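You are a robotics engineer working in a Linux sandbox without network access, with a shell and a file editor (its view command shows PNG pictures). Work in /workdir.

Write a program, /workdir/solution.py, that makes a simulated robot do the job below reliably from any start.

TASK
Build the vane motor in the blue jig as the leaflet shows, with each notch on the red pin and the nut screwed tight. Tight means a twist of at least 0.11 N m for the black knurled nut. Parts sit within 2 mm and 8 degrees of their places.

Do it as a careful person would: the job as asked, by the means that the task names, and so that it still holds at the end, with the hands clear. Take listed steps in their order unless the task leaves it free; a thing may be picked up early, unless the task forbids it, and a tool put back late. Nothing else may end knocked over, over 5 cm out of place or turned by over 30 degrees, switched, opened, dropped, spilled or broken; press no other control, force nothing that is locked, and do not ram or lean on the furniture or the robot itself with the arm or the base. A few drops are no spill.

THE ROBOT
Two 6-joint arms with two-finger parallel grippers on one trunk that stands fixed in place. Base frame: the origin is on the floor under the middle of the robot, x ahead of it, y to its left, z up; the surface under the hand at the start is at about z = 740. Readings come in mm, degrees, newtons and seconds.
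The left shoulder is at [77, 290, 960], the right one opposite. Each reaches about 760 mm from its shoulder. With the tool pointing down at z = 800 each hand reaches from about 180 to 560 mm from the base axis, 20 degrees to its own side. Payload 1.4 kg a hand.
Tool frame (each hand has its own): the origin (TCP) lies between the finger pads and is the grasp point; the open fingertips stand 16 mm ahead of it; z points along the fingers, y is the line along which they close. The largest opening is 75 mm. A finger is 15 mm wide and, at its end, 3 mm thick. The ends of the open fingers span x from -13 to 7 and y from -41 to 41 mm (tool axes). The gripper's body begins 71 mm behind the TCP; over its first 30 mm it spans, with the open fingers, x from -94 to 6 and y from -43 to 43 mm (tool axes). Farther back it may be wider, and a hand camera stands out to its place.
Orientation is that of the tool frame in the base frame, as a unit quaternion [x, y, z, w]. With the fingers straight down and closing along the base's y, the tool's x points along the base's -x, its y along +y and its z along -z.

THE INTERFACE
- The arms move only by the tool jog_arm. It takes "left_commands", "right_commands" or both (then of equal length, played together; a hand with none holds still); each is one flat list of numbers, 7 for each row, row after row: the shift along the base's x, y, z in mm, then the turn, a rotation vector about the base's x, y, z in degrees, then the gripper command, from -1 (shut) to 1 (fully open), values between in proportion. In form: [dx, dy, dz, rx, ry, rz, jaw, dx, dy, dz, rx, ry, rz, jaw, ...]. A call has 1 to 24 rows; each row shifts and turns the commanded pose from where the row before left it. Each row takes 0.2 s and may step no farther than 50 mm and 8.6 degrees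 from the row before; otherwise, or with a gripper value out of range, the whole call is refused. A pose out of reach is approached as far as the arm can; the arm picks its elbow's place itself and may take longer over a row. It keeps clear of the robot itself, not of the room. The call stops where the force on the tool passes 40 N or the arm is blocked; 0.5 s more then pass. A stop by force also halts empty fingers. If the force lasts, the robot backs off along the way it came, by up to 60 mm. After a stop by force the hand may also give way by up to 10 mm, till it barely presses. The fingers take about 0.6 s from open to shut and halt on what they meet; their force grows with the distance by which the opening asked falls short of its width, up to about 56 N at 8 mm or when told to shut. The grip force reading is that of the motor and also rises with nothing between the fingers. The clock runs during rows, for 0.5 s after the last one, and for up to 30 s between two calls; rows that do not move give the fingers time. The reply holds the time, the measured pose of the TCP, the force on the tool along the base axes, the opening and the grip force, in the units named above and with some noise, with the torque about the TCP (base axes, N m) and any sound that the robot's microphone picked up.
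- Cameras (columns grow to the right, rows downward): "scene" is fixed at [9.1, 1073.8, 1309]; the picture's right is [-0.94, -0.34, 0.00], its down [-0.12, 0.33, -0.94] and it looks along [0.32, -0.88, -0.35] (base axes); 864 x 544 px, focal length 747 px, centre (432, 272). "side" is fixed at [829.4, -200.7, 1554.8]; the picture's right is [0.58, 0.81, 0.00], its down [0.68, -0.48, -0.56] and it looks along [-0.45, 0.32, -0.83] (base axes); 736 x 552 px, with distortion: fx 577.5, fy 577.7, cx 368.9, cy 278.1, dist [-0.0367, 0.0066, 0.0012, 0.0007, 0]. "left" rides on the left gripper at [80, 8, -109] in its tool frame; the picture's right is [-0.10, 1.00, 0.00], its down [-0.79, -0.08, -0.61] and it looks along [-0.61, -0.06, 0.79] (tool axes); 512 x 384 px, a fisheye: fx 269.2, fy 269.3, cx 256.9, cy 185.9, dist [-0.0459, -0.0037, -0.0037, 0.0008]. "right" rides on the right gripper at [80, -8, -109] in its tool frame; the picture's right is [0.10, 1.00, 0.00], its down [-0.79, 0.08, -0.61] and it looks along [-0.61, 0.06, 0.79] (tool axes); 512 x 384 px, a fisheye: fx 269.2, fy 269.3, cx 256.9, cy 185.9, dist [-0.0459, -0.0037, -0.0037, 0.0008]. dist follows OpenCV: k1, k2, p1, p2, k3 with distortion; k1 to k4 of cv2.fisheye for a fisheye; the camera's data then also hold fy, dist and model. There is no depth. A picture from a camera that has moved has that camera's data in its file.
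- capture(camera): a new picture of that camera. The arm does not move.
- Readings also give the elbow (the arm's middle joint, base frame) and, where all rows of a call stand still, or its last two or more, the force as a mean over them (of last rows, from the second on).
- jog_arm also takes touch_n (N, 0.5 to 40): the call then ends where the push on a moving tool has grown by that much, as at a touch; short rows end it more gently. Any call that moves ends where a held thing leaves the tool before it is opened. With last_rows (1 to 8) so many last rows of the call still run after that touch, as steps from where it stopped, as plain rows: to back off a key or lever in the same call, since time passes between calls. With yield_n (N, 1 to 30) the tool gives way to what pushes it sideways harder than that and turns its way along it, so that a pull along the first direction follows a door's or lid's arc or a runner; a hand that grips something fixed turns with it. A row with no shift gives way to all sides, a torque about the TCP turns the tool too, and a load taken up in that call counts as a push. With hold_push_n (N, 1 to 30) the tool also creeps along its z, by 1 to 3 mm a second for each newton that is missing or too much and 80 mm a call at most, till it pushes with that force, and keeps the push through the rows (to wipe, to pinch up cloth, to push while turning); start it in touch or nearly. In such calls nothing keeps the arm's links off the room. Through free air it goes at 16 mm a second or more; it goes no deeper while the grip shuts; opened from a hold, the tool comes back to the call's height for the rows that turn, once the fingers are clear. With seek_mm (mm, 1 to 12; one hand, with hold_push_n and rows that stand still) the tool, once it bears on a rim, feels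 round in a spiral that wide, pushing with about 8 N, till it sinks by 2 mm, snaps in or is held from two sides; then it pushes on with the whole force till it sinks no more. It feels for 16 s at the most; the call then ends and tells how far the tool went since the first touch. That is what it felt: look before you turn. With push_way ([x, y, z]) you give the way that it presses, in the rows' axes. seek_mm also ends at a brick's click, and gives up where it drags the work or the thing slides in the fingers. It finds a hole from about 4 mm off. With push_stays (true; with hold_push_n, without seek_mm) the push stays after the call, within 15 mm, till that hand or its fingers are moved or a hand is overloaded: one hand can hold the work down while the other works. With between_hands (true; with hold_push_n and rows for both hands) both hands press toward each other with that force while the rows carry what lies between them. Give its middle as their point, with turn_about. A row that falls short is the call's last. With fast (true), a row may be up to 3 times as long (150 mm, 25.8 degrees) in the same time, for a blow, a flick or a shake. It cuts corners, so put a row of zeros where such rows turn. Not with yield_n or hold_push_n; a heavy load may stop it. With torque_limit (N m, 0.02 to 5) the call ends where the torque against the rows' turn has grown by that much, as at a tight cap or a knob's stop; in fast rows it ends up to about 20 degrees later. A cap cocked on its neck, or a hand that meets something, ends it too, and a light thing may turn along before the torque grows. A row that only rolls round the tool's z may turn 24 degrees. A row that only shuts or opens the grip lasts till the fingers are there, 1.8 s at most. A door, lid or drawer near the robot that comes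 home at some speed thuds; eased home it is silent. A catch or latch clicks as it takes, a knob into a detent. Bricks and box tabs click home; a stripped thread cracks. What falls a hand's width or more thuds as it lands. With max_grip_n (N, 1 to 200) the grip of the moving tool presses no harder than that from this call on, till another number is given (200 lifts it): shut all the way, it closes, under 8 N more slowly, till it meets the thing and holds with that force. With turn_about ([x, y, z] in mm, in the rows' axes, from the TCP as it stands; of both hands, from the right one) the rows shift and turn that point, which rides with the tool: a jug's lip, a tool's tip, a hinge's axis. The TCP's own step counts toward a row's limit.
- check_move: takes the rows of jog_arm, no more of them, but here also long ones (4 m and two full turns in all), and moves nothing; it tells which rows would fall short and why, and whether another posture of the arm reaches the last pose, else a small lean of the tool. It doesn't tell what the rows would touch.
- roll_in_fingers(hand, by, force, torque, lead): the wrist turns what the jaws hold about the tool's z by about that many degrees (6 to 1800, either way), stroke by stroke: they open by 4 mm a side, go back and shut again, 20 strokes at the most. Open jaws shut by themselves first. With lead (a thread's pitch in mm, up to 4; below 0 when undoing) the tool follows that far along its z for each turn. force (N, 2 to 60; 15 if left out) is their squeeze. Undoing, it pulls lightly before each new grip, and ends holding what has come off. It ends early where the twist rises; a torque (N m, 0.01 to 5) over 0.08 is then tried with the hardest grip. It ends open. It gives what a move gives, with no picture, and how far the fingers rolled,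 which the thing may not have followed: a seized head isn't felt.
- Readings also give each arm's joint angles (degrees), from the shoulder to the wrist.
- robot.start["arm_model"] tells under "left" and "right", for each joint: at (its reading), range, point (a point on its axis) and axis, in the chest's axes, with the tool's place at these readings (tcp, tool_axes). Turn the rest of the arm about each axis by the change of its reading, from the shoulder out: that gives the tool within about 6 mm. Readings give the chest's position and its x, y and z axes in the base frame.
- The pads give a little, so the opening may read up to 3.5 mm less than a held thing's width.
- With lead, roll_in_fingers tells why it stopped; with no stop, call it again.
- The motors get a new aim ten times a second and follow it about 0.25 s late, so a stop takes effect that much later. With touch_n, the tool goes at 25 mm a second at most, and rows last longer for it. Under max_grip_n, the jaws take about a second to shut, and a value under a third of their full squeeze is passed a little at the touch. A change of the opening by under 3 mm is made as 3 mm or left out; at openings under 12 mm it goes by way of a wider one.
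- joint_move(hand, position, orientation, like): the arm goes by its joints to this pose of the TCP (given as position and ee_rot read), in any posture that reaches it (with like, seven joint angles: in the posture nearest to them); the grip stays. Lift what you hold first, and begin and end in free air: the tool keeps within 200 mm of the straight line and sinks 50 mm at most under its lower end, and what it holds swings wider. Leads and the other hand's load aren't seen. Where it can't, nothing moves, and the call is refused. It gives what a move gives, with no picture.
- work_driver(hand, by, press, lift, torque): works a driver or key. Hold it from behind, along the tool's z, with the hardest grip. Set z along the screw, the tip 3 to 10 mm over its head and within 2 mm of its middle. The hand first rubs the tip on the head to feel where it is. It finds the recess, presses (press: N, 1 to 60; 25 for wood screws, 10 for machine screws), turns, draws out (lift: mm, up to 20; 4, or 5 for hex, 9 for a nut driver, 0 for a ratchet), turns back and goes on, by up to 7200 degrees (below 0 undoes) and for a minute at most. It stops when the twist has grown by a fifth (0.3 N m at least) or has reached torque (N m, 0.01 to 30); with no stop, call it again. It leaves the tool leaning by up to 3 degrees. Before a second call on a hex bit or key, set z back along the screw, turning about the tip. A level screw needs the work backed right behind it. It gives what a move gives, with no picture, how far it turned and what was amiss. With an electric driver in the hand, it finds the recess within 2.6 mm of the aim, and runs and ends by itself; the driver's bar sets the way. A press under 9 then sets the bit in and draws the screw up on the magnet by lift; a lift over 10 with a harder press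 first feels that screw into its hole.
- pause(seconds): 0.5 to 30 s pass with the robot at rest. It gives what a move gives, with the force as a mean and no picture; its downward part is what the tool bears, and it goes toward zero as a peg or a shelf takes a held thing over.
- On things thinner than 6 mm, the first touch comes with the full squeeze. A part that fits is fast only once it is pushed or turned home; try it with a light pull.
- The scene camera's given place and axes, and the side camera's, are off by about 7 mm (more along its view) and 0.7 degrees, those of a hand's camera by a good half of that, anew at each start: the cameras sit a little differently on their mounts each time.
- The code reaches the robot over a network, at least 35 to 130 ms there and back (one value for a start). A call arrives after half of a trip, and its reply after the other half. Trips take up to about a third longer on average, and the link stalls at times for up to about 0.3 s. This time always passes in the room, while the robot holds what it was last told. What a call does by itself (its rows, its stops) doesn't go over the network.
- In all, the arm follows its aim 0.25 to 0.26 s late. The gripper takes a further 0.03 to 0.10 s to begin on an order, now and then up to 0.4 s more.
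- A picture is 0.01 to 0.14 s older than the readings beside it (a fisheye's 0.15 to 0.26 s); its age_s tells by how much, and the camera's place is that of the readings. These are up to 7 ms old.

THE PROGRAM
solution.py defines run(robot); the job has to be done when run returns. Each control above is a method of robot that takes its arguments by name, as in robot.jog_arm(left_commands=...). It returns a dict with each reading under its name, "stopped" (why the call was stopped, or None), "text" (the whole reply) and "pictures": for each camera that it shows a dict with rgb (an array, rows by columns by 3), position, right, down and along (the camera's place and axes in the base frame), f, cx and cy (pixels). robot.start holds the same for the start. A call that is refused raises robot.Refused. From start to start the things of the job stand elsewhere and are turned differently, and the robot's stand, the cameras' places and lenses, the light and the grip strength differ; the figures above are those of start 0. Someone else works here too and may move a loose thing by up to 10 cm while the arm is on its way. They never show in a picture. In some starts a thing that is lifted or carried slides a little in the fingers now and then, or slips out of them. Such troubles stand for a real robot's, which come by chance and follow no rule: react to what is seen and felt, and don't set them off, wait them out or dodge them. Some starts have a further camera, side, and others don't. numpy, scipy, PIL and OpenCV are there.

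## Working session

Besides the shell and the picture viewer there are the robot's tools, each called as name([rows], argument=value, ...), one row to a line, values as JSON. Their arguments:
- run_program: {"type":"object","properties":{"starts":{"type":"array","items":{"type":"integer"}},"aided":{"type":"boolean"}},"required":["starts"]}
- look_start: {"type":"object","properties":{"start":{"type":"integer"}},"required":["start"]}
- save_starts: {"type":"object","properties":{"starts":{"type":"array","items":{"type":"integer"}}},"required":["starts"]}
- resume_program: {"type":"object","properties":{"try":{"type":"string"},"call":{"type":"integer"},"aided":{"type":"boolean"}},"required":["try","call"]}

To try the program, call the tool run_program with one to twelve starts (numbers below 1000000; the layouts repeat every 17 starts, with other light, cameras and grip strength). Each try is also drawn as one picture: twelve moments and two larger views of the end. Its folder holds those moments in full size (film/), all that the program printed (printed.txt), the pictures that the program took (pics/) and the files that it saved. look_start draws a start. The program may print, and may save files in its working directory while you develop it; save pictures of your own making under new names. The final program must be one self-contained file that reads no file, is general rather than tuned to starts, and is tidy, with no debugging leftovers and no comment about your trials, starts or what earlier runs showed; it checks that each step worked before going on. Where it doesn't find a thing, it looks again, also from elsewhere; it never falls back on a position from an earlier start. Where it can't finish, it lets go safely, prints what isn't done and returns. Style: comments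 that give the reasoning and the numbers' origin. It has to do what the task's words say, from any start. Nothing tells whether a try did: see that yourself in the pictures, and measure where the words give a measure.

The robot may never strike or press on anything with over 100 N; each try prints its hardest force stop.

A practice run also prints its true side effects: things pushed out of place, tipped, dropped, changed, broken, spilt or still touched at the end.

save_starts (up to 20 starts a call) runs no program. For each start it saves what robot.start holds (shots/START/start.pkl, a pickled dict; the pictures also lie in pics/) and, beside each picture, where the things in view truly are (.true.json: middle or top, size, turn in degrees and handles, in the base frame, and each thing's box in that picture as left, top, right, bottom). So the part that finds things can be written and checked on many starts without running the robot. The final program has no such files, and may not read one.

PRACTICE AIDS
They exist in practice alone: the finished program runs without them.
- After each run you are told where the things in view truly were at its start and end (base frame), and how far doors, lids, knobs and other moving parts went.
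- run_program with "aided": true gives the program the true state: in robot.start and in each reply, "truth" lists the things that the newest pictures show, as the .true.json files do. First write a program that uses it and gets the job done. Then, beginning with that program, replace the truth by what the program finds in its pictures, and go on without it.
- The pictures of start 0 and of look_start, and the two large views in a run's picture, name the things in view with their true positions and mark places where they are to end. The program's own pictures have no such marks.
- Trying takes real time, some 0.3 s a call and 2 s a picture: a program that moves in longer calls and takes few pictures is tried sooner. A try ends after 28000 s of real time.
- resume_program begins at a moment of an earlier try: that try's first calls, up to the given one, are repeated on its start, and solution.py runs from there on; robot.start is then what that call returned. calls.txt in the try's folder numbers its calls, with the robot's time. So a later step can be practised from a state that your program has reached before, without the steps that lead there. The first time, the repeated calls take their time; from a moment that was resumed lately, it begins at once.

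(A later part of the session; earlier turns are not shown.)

```bash
cd /workdir && wc -l src/*.py && cat src/a_geometry.py src/b_vision.py
```

```text
   368 src/a_geometry.py
   217 src/b_vision.py
   338 src/c_arm.py
   180 src/d_bench.py
   151 src/e_plan.py
   337 src/f_survey.py
   542 src/g_job.py
  2133 total
"""Builds the vane motor in the blue jig, part by part, as the leaflet shows.

The arms are soft and their readings are degrees off, while the parts fit
within half a millimetre. So every thing is located by fitting the edges of its
model to the hand cameras' pictures, each arm is calibrated on the fixed jig,
and the last tenths of a millimetre are left to light contact.

Lengths are in mm. Poses are 4 x 4 matrices. Angles are in radians, except for
yaws, leans and the constants, which are in degrees.
"""
import itertools

import cv2
import numpy as np
from scipy.ndimage import uniform_filter1d
from scipy.spatial.transform import Rotation

TABLE = 740.0  # height of the bench top, as the task gives it
UP = np.array([0.0, 0.0, 1.0])


class Trouble(Exception):
    """A step did not work; the text says what was seen or felt."""


class Lost(Trouble):
    """The thing is neither in the fingers nor where it was."""


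# ---------------------------------------------------------------- poses
# Most of these also take whole arrays of poses, so that many grips can be judged at once.

CROSS = np.cross(np.eye(3)[:, None], np.eye(3))


def skew(vector):
    return np.einsum('ijk,...j->...ik', CROSS, vector)


def rotation(vector):
    turn, angle = skew(vector), np.linalg.norm(vector, axis=-1)[..., None, None] / np.pi
    return np.eye(3) + np.sinc(angle) * turn + np.sinc(angle / 2) ** 2 / 2 * turn @ turn


def rotation_vector(matrix):
    sine = np.einsum('ijk,...kj->...i', CROSS, matrix) / 2
    angle = np.arctan2(np.linalg.norm(sine, axis=-1), (np.einsum('...ii', matrix) - 1) / 2)
    return sine / np.sinc(angle / np.pi)[..., None]


def squared(axes):
    """The rotation whose columns are nearest to three rounded axes."""
    left, _, right = np.linalg.svd(np.transpose(axes))
    return left @ right


def pose(position=(0, 0, 0), axes=np.eye(3)):
    result = np.zeros(np.broadcast_shapes(np.shape(position)[:-1], axes.shape[:-2]) + (4, 4))
    result[..., :3, :3], result[..., :3, 3], result[..., 3, 3] = axes, position, 1
    return result


def upright(x, y, z, yaw=0.0):
    return pose((x, y, z), rotation(UP * np.radians(yaw)))


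def tipped(height, degrees):
    """A frame at this height whose z axis is tipped toward +x."""
    return pose(UP * height, rotation([0, np.radians(degrees), 0]))


def inverse(frame):
    return np.linalg.inv(frame)


def carry(frame, points):
    return np.asarray(points) @ frame[:3, :3].T + frame[:3, 3]


def moved(frame, twist):
    """The frame shifted by twist[:3] and turned about its origin by twist[3:]."""
    return pose(frame[..., :3, 3] + twist[..., :3], rotation(twist[..., 3:]) @ frame[..., :3, :3])


def raised(frame, height):
    return pose(UP * height) @ frame


def gap(start, end):
    """The twist that moves one frame onto another."""
    turn = end[..., :3, :3] @ start[..., :3, :3].swapaxes(-1, -2)
    return np.concatenate([end[..., :3, 3] - start[..., :3, 3], rotation_vector(turn)], -1)


def lever(offset):
    """Turns a twist about one point into the twist about a point that lies at this offset."""
    result = np.eye(6)
    result[:3, 3:] = -skew(offset)
    return result


def yaw_of(frame):
    return np.degrees(np.arctan2(frame[..., 1, 0] - frame[..., 0, 1], frame[..., 0, 0] + frame[..., 1, 1]))


def tilt_of(frame):
    return np.degrees(np.arccos(np.clip(frame[2, 2], -1, 1)))


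def wrapped(degrees, period=360):
    return (degrees + period / 2) % period - period / 2


def ramp(value, low, high):
    """0 at low and beyond, 1 at high and beyond."""
    return np.clip((value - low) / (high - low), 0, 1)


def apart(first, second):
    """Level distance between two frames."""
    return np.linalg.norm(first[:2, 3] - second[:2, 3])


def hoop(radius, height, angles=range(0, 360, 10)):
    """Points on a level circle round the z axis."""
    angles = np.radians(angles)
    return np.c_[radius * np.cos(angles), radius * np.sin(angles), np.full(len(angles), height)]


def tool_axes(yaw, lean):
    """Fingers down with their wide side toward yaw, the tips swung forward by lean."""
    return rotation(UP * np.radians(yaw)) @ rotation([0, np.pi - np.radians(lean), 0])


def heading(tool):
    """The yaw that tool_axes was given."""
    return yaw_of(tool * [-1, 1, -1, 1])


def spread(shift, turn):
    """Six standard deviations of a pose, from millimetres and degrees."""
    return np.r_[np.ones(3) * shift, np.ones(3) * np.radians(turn)]


# ---------------------------------------------------------------- models of the things

SPACING = 1.6  # between samples on an edge: 3 pixels at the fingertips


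class Prism:
    """An upright column, round (size is a radius) or square-cornered (two sides)."""

    def __init__(self, size, foot, top, at=(0, 0), mode='add'):
        self.round = np.isscalar(size)
        self.half = size if self.round else np.array(size) / 2
        self.foot, self.top, self.at, self.mode = foot, top, np.array(at, float), mode

    def holds(self, points):
        x, y, z = points[:, 0] - self.at[0], points[:, 1] - self.at[1], points[:, 2]
        if self.round:
            within = x * x + y * y < self.half ** 2
        else:
            within = (np.abs(x) < self.half[0]) & (np.abs(y) < self.half[1])
        return within & (z > self.foot) & (z < self.top)

    def levels(self):
        """Heights at which upright edges are sampled; too short ones are left out."""
        count = int((self.top - self.foot) / SPACING)
        return np.linspace(self.foot, self.top, count + 2)[1:-1] if count > 2 else []

    def edges(self):
        """Rows of a point and the normals of the two faces that meet in it."""
        if self.round:
            angles = np.linspace(0, 2 * np.pi, int(2 * np.pi * self.half / SPACING) + 4, False)
            rim = [(self.half * n, n) for n in np.c_[np.cos(angles), np.sin(angles)]]
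        else:
            rim = [(self.half * (side * n + along * n[::-1]), side * n)
                   for n in np.eye(2) for side in (1, -1)
                   for along in np.linspace(-1, 1, int(2 * self.half @ n[::-1] / SPACING) + 3)[1:-1]]
        rows = [[*(xy + self.at), z, *n, 0, *UP] for z in (self.foot, self.top) for xy, n in rim]
        if not self.round:
            rows += [[*(self.half * [x, y] + self.at), z, 1, 0, 0, 0, 1, 0]
                     for x in (1, -1) for y in (1, -1) for z in self.levels()]
        return np.array(rows)


class Shape:
    """A thing made of prisms, with its foot at z = 0 and any notch toward +x."""

    posture, on_side = np.eye(4), False

    def __init__(self, name, *prisms):
        self.name, self.prisms, self.standing = name, prisms, self
        rows = [prism.edges() for prism in prisms]
        source = np.repeat(np.arange(len(rows)), [len(row) for row in rows])
        points, first, second = np.split(np.concatenate(rows), 3, axis=1)
        self.low, self.high = points.min(0) - 0.1, points.max(0) + 0.1
        # A real edge has matter in one or three of the four quarters round it.
        quarters = sum(self.holds(points + 0.05 * (a * first + b * second)).astype(int)
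                       for a in (1, -1) for b in (1, -1))
        painted = np.array([p.mode == 'paint' for p in prisms])[source] & (quarters == 2)
        real = (quarters % 2 == 1) | (painted & ~self.holds(points + 0.05 * UP))
        real &= (points[:, 2] > 0) | (name != 'holder')  # its white foot is lost in its own shadow
        self.points, self.tangents = points[real], np.cross(second, first)[real]
        self.source = source[real]
        self.radius = np.linalg.norm(self.points[:, :2], axis=1).max()
        # The outline is what shows from straight above, and so from most sides.
        self.outline = (self.tangents[:, 2] == 0) & (self.points[:, 2] > 1)
        for way in ([0.1, 0, 1], [-0.1, 0, 1], [0, 0.1, 1], [0, -0.1, 1]):
            self.outline &= ~self.hides(self.points, 1e4 * np.array(way))

    def holds(self, points):
        result = ((points > self.low) & (points < self.high)).all(-1)
        near, solid = points[result], np.zeros(result.sum(), bool)
        for prism in self.prisms:
            if prism.mode != 'paint':
                solid[prism.holds(near)] = prism.mode == 'add'
        result[result] = solid
        return result

    def covers(self, points, margin=0.0):
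        """Which points lie under or over the shape, or within the margin of that."""
        xy, result = points[..., :2], False
        for prism in self.prisms:
            if prism.mode == 'add' and prism.round:
                result |= np.linalg.norm(xy - prism.at, axis=-1) < prism.half + margin
            elif prism.mode == 'add':
                result |= (np.abs(xy - prism.at) < prism.half + margin).all(-1)
        return result

    def hides(self, points, eye):
        """Which points (in this shape's frame) it hides from the eye."""
        rays = eye - points
        rays /= np.linalg.norm(rays, axis=1)[:, None]
        steps = np.r_[0.3, 1, np.arange(2, 110, 1.7)]
        return self.holds(points[:, None] + rays[:, None] * steps[:, None]).any(1)

    def seen_from(self, eye):
        """Points, tangents and prism numbers of the edges and silhouettes in view."""
        rows = [np.c_[self.points, self.tangents, self.source]]
        for number, prism in enumerate(self.prisms):
            if prism.round and prism.mode == 'add':
                way = eye[:2] - prism.at
                opening = np.arccos(min(1, prism.half / np.linalg.norm(way)))
                for angle in np.arctan2(way[1], way[0]) + np.array([opening, -opening]):
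                    xy = prism.at + prism.half * np.array([np.cos(angle), np.sin(angle)])
                    rows += [[[*xy, z, *UP, number]] for z in prism.levels()]
        rows = np.concatenate(rows)
        rows = rows[~self.hides(rows[:, :3], eye)]
        return rows[:, :3], rows[:, 3:6], rows[:, 6]

    def profile(self, eye):
        """Points and tangents of the edges by which the shape is sought."""
        return self.points[self.outline], self.tangents[self.outline]


class Fallen(Shape):
    """A shape that is off its foot, until a swing about y by so many degrees makes the better shape of it.

    posture: the frame of the standing model. prisms: its rough bulk.
    """

    def __init__(self, standing, posture, swing, better, *prisms):
        super().__init__(standing.name, *prisms)
        self.standing, self.posture, self.better = standing, posture, better
        self.on_side = abs(posture[2, 2]) < 0.5
        self.righted = posture @ inverse(better.posture)  # the better shape's frame in this one's
        self.swung = tipped(0, 90 - swing) @ inverse(self.righted)  # this frame after the swing, over a place

    def seen_from(self, eye):
        points, tangents, source = self.standing.seen_from(carry(inverse(self.posture), eye))
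        return carry(self.posture, points), tangents @ self.posture[:3, :3].T, source

    def profile(self, eye):
        return self.seen_from(eye)[:2]


# The sizes were measured by fitting these models to pictures from many sides.
RED_PIN = (27.74, 0)
JIG = Shape(
    'jig', Prism((89, 89), 0, 5.7), Prism((133, 23), 0, 4.7),
    Prism(4.15, 4.7, 7.4, (57, 0)), Prism(4.15, 4.7, 7.4, (-57, 0)), Prism(39.7, 5.7, 23.7),
    Prism(15.6, 19.5, 23.7, mode='cut'), Prism((9.5, 9.5), 8, 19.5, mode='cut'),
    Prism(2.3, 23.7, 64, RED_PIN),
    Prism(2.42, 23.7, 64, (-24.26, 20.55)), Prism(2.42, 23.7, 64, (-24.26, -20.55)))
BEARING = Shape('bearing', Prism(14, 0, 8), Prism(6.5, 0, 8, mode='cut'),
                Prism(11.8, 0, 8, mode='paint'), Prism(8.4, 0, 8, mode='paint'))
LOWER_PLATE = Shape('lower plate', Prism(29, 0, 10), Prism(7, 0, 10, mode='cut'),
                    Prism((8, 6.1), 0, 10, (28.6, 0), 'cut'))
UPPER_PLATE = Shape('upper plate', *LOWER_PLATE.prisms, Prism(15.6, 6, 10, mode='cut'))
CYLINDER = Shape('cylinder', Prism(29, 0, 24), Prism(22.4, 0, 24, (-2, 0), 'cut'),
                 Prism((8, 6.1), 0, 24, (28.6, 0), 'cut'))
ROTOR = Shape(
    'rotor', Prism(19.7, 26.2, 49.5),
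    *(Prism((14, 4.8), 26.2, 49.5, (x, 0), 'cut') for x in (16.2, -16.2)),
    *(Prism((4.8, 14), 26.2, 49.5, (0, y), 'cut') for y in (16.2, -16.2)),
    Prism(5.9, 49.5, 62.5), Prism(3.8, 62.5, 76), Prism(5.9, 12, 26.2), Prism((8, 8), 0, 12))
VANE = Shape('vane', Prism((10, 4), 0, 23))
NUT = Shape('nut', Prism(13.4, 4.6, 16), Prism(9, 0, 4.6), Prism(4, 0, 16, mode='cut'))
PLATES = (LOWER_PLATE, UPPER_PLATE)
# A toppled rotor may lie on any side, so its model is round throughout; its thread points toward +x.
FALLEN = Fallen(Shape('rotor', ROTOR.prisms[0], *ROTOR.prisms[5:8], Prism(4.8, 0, 12)),
                tipped(19.7, 90) @ pose(UP * -37.85), 90, ROTOR, Prism((23.3, 39.4), 0, 39.4), Prism((76, 12), 14, 26))
# A nut that has dropped may lie on its knurl or its face. So low over the bench the hand
# has room for a swing of 80 degrees; from there the nut tips the rest of the way.
LYING = Fallen(NUT, tipped(13.4, 90) @ pose(UP * -10.3), 80, NUT, Prism((16, 26.8), 0, 26.8))
UPTURNED = {NUT: Fallen(NUT, tipped(16, 180), 80, LYING, Prism(13.4, 0, 16))}
# A plate that has landed on the wrong face is stood on its rim, and from there laid over.
ON_RIM = {plate: Fallen(plate, tipped(29, 90) @ pose(UP * -5), 75, plate, Prism((10, 58), 0, 58)) for plate in PLATES}
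UPTURNED |= {plate: Fallen(plate, tipped(10, 180), 90, ON_RIM[plate], Prism(29, 0, 10)) for plate in PLATES}
HOLDER = Shape('holder', Prism((192, 48), 0, 10.7, (29, 0)), Prism((48, 48), 0, 32.7, (101, 0)),
               Prism(6.5, 10, 32.7, (101, 0), 'cut'))
BOSS, NOTCH = 1, 2  # the numbers of those prisms in their shapes
VANE_SLOTS = (-51, -17, 17, 51)  # along the holder; each vane stands across it, 4 mm over its foot


class Thing:
    """A shape and where it is believed to be; for a vane in the holder, also its slot."""

    def __init__(self, shape, frame, slot=None):
        self.shape, self.frame, self.slot = shape, frame, slot
        self.balked = []      # the headings of grips that have failed on it
        self.strayed = False  # once it has been lost, it may lie any way up


TIPS = np.array([[7, 0, 16], [-6, 0, 16]])  # the ends of the fingertips' edge, in the tool frame


class Fingers:
    """The gripper at one opening, in the tool frame, as measured in its own pictures."""

    DEPTHS = [-16, 0, 8, 12, 20, 35, 52]                 # behind the TCP
    THICK = [2.8, 5.6, 6.9, 7.7, 11.05, 17.2, 24.5]
    BACK = [-6, -21, -29, -33, -41, -60, -96]            # the wide side's edge
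    FRONT = 7                                            # the flat side, toward the camera

    def __init__(self, opening):
        self.half = opening / 2

    def corners(self, side):
        return np.array([[x, side * (self.half + y), -depth]
                         for depth, thick, back in zip(self.DEPTHS, self.THICK, self.BACK)
                         for x, y in ((self.FRONT, 0), (self.FRONT, thick), (back, 0))])

    def clearance(self, points):
        """About how far the nearest of the points is from fingers, body, camera and its rod."""
        x, y, depth = points[..., 0], np.abs(points[..., 1]) - self.half, -points[..., 2]
        finger = np.max([x - self.FRONT, 0.7 * (np.interp(depth, self.DEPTHS, self.BACK) - x),
                         -y, y - np.interp(depth, self.DEPTHS, self.THICK), -16 - depth], axis=0)
        body = np.max([50 - depth, x - 10, -98 - x, y + self.half - 65], axis=0)
        camera = (np.abs((points - [87, 0, -118]) @ rotation([0, -0.66, 0])) - [24, 26, 14]).max(-1)
        rod = np.max([110 - depth, x - 105, -x, y + self.half - 22], axis=0)
        return np.min([finger, body, camera, rod], axis=(0, -1))

    def seen_from(self, eye):
        """The silhouettes: the flat side's outer edge, the inner face's far edge, the tip."""
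        rows = []
        for side in (1, -1):
            outer = np.arange(-14.5, 42, 1.5)
            outer = np.c_[0 * outer + self.FRONT,
                          side * (self.half + np.interp(outer, self.DEPTHS, self.THICK)), -outer]
            inner = np.linspace([-12, side * (self.half + 0.7), 11], [-40, side * (self.half + 0.7), -30], 25)
            tip = np.linspace([7, side * (self.half + 1.2), 16], [7, side * (self.half + 1.8), 16], 8)
            rows += [np.c_[line, np.gradient(line, axis=0)] for line in (outer, inner, tip)]
        rows = np.concatenate(rows)
        return rows[:, :3], rows[:, 3:] / np.linalg.norm(rows[:, 3:], axis=1)[:, None], 0 * rows[:, 0]


# ---------------------------------------------------------------- pictures

def sample(image, pixels, kind=cv2.INTER_LINEAR):
    """The image at a two-dimensional array of pixel positions; zero outside it."""
    return cv2.remap(image, pixels.astype(np.float32), None, kind)


def edge_field(image, blur):
    """Per pixel the cosine and sine of twice the gradient's angle, faded where it is weak."""
    smooth = cv2.GaussianBlur(image, (0, 0), blur)
    dx, dy = (cv2.Sobel(smooth, cv2.CV_32F, *order, scale=1 / 8) for order in ((1, 0), (0, 1)))
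    xx, yy, xy = (dx * dx).sum(2), (dy * dy).sum(2), (dx * dy).sum(2)
    return np.dstack([xx - yy, 2 * xy]) / (xx + yy + 12)[..., None]


class Picture:
    """One picture of a hand camera. Its place follows the arm's newest calibration."""

    def __init__(self, arm, data):
        self.arm, self.lens = arm, data
        self.rgb = data['rgb'].astype(np.float32)
        self.joints = arm.joints
        self.fingers = Fingers(arm.opening)
        self.edges = edge_field(self.rgb, 0.9)
        self.free = self.free_part()
        self.locate()

    def locate(self):
        self.tool = self.arm.truly(self.joints)
        self.camera = self.tool @ self.arm.eye()

    def free_part(self):
        """1 where neither the gripper (all rows from 268 on) nor the lens's rim shows."""
        rows, columns = np.indices(self.rgb.shape[:2])
        hidden = (rows > 268) | (np.hypot(columns - self.lens['cx'], rows - self.lens['cy']) > 262)
        hidden = hidden.astype(np.uint8)
        for side in (1, -1):
            corners = self.through_lens(carry(inverse(self.arm.eye()), self.fingers.corners(side)))
            for k in range(0, len(corners) - 3, 3):
                cv2.fillConvexPoly(hidden, cv2.convexHull(np.int32(corners[k:k + 6].round())), 1)
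        hidden[[0, -1]] = hidden[:, [0, -1]] = 1
        return 1 - cv2.dilate(hidden, np.ones((5, 5))).astype(np.float32)

    def drift(self, earlier):
        """By how many pixels the scene has moved since an earlier picture."""
        before, now = (np.uint8(picture.rgb.mean(2)) for picture in (earlier, self))
        corners = cv2.goodFeaturesToTrack(before, 60, 0.02, 8, mask=np.uint8(self.free))
        if corners is None:
            return 0
        found = cv2.calcOpticalFlowPyrLK(before, now, corners, None)[0]
        return np.percentile(np.linalg.norm(found - corners, axis=2), 70)  # a held thing stays put

    def through_lens(self, points):
        radius = np.hypot(points[..., 0], points[..., 1]) + 1e-9
        angle = np.minimum(np.arctan2(radius, points[..., 2]), 1.4)
        scale = angle * np.polyval([*self.lens['dist'][::-1], 1], angle * angle) / radius
        return np.stack([self.lens['f'] * scale * points[..., 0] + self.lens['cx'],
                         self.lens['fy'] * scale * points[..., 1] + self.lens['cy']], -1)

    def project(self, points):
        return self.through_lens(carry(inverse(self.camera), points))

    def shows(self, points):
        return sample(self.free, self.project(points)[None])[0] > 0.9

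    def colours(self, points):
        return sample(self.rgb, self.project(points)[None])[0]

    def red(self, points):
        """Which points show the vanes' red: 1.7 to 2.4 times their green, where bronze has 1.2."""
        colours = self.colours(points)
        return (colours[:, 0] > 1.45 * colours[:, 1]) & self.shows(points)

    def in_view(self, points, blockers):
        """Which points none of the blockers hides."""
        free = np.ones(len(points), bool)
        for thing in blockers:
            if free.any():
                local = inverse(thing.frame)
                free[free] = ~thing.shape.hides(carry(local, points[free]), carry(local, self.camera[:3, 3]))
        return free

    def across(self, points, tangents):
        """Pixels of edge points, the edges' normals there, and the pixels per mm along them."""
        pixels = self.project(points)
        along = (self.project(points + 0.01 * tangents) - pixels) / 0.01
        length = np.linalg.norm(along, axis=1) + 1e-9
        return pixels, along[:, ::-1] * [1, -1] / length[:, None], length

    def nearest_edges(self, pixels, normals, reach):
        """How far along each normal the likeliest edge lies, and how strong it is."""
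        steps = np.arange(-reach - 1, reach + 1.01, 0.5)
        line = pixels[:, None] + normals[:, None] * steps[:, None]
        profile = sum(sample(self.rgb, line + k * normals[:, None, ::-1] * [1, -1], cv2.INTER_CUBIC)
                      for k in (-1, 0, 1)) / 3
        change = (profile[:, 3:] - profile[:, :-3]) / 1.5
        slope = np.linalg.norm(change, axis=2)
        before, peak, after = slope[:, :-2], slope[:, 1:-1], slope[:, 2:]
        strength = np.where((peak > before) & (peak >= after) & (peak > 3.5), peak, 0)
        offset = steps[1:-4] + 0.75 + np.clip(
            0.25 * (before - after) / np.minimum(before - 2 * peak + after, -1e-6), -0.5, 0.5)
        # The lens spreads the brighter side over the darker one by up to a quarter pixel.
        offset += 0.17 * np.sign(change.sum(2))[:, 1:-1] * np.minimum(strength / 40, 1.5)
        merit = strength / (strength + 10) * np.exp(-0.5 * (offset / (0.6 * reach)) ** 2)
        best = np.arange(len(pixels)), merit.argmax(1)
        return offset[best], strength[best]


def usable_edges(shape, frame, picture, blockers):
    """The shape's edge samples that nothing hides and no neighbouring edge blurs."""
    points, tangents, source = shape.seen_from(carry(inverse(frame), picture.camera[:3, 3]))
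    world = carry(frame, points)
    good = picture.shows(world) | isinstance(shape, Fingers)
    good[good] = picture.in_view(world[good], blockers)
    pixels, normals, length = picture.across(world[good], tangents[good] @ frame[:3, :3].T)
    aside = np.abs(normals @ pixels.T - (normals * pixels).sum(1)[:, None])
    close = np.linalg.norm(pixels[:, None] - pixels, axis=2) ** 2 - aside ** 2 < 1.6 ** 2
    blurred = (close & (aside > 0.7) & (aside < 2.8)).any(1)
    # From afar that leaves too little of a bearing, but its rings blur alike on all sides.
    good[good] = ~(blurred & (blurred.sum() < 0.6 * len(blurred))) & (length > 0.3)
    return points[good], tangents[good], source[good]


class Fit:
    """Pulls a shape from a guessed pose onto the edges in some pictures.

    doubt holds the guess's six standard deviations along the given axes. The
    results are frame, information (of the pictures alone, for one pixel of
    noise), count of samples, and support, the share of them that found an edge.
    """

    def __init__(self, shape, guess, pictures, doubt, axes=np.eye(3), blockers=(), reach=4):
        turn = np.kron(np.eye(2), axes)
        prior = turn @ np.diag(1 / doubt ** 2) @ turn.T
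        self.frame = guess
        for number, pixels in enumerate((reach, reach, 3, 2, 2)):
            if number % 2 == 0:
                edges = [usable_edges(shape, self.frame, p, blockers) for p in pictures]
            rows = [self.measure(p, *e, pixels) for p, e in zip(pictures, edges) if len(e[0])]
            rows = np.concatenate(rows) if rows else np.zeros((0, 9))
            slopes, offset, strength, self.source = rows[:, :6], *rows[:, 6:].T
            twist = np.zeros(6)
            for width in (0.5 * pixels, 0.3 * pixels, 0.2 * pixels):
                weight = strength / (strength + 15) / (1 + ((offset - slopes @ twist) / width) ** 2)
                self.information = slopes.T * weight @ slopes
                twist = np.linalg.solve(self.information + prior,
                                        slopes.T @ (weight * offset) + prior @ gap(self.frame, guess))
            self.frame = moved(self.frame, twist)
        self.found = (strength > 0) & (np.abs(offset - slopes @ twist) < 0.8)
        self.count = len(rows)
        self.support = self.found.sum() / (self.count + 5)

    def measure(self, picture, points, tangents, source, reach):
        world = carry(self.frame, points)
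        pixels, normals, _ = picture.across(world, tangents @ self.frame[:3, :3].T)
        slopes = np.stack([((picture.project(world + 0.01 * way) - pixels) * normals).sum(1) / 0.01
                           for way in np.eye(3)], 1)
        return np.column_stack([slopes, np.cross(world - self.frame[:3, 3], slopes),
                                *picture.nearest_edges(pixels, normals, reach), source])

    def support_of(self, prism):
        own = self.source == prism
        return self.found[own].sum() / (own.sum() + 3)


def best_fit(shape, guesses, picture, doubt, **options):
    """Edges lie a few pixels apart, so a fit may catch on the wrong one; several starts cure that."""
    return max((Fit(shape, guess, [picture], doubt, **options) for guess in guesses),
               key=lambda fit: fit.support)


def search(shape, guess, picture, span, step, yaws=(0,), most=120):
    """Poses round the guess, one for each yaw, the best match of the outline first."""
    line = np.linspace(-span, span, 2 * int(span / step) + 1)
    shifts = np.stack(np.meshgrid(line, line, [0]), -1).reshape(-1, 3)
    results = []
    for yaw in yaws:
        frame = guess @ upright(0, 0, 0, yaw)
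        points, tangents = (rows[::len(rows) // most + 1]
                            for rows in shape.profile(carry(inverse(frame), picture.camera[:3, 3])))
        points = carry(frame, points)
        x, y = picture.across(points, tangents @ frame[:3, :3].T)[1].T
        pixels = picture.project(points + shifts[:, None])
        free = sample(picture.free, pixels)
        agreement = (sample(picture.edges, pixels) * np.c_[x * x - y * y, 2 * x * y]).sum(2)
        score = (agreement * free).sum(1) / (free.sum(1) + len(points) / 4)  # a glimpse is not a match
        results.append((score.max(), pose(shifts[score.argmax()]) @ frame))
    return [frame for _, frame in sorted(results, key=lambda result: -result[0])]


def streaks(frame, picture):
    """How the brightness varies along the +x end of a fallen rotor: by 0.05 to 0.25 on the thread, 0.02 on the square."""
    eye = (carry(inverse(frame), picture.camera[:3, 3]) - 19.7 * UP) * [0, 1, 1]
    eye /= np.linalg.norm(eye)
    line = np.linspace([27.5, 0, 19.7], [35.5, 0, 19.7], 17) + 3.8 * eye
    strips = [picture.colours(carry(frame, line + np.cross(eye, [aside, 0, 0]))) for aside in (-1.5, 0, 1.5)]
    return np.log(np.mean(strips, axis=2) + 10).std(1).mean()


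def to_notch(frame, picture, otherwise):
    """A plate's frame, turned to where the picture shows its notch, or else as the other frame is.

    The notch has too few edge samples for a fit, but over its 13 degrees the colour at the
    rim differs from that of the face just inside: by 0.3 and more, against 0.15 by chance.
    """
    angles = np.arange(-180, 180, 0.5)
    rings = [carry(frame, hoop(radius, 10, angles)) for radius in (22, 23, 25.7, 26.6, 27.5)]
    colours = np.log([picture.colours(points) + 10 for points in rings])
    change = np.linalg.norm(colours[2:] - colours[:2].mean(0), axis=2).mean(0)
    change /= change + 0.3
    plain = 1.6 * (uniform_filter1d(change, 25, mode='wrap') - uniform_filter1d(change, 67, mode='wrap'))
    hidden = uniform_filter1d(1.0 * ~picture.shows(rings[-1]), 41, mode='wrap') > 0.01
    plain = uniform_filter1d(plain, 5, mode='wrap') * ~hidden
    print('   notch', angles[plain.argmax()], round(plain.max(), 2), 'before', round(yaw_of(inverse(frame) @ otherwise), 1))  # DEBUG
    return frame @ upright(0, 0, 0, angles[plain.argmax()] if plain.max() > 0.24 else yaw_of(inverse(frame) @ otherwise))
```

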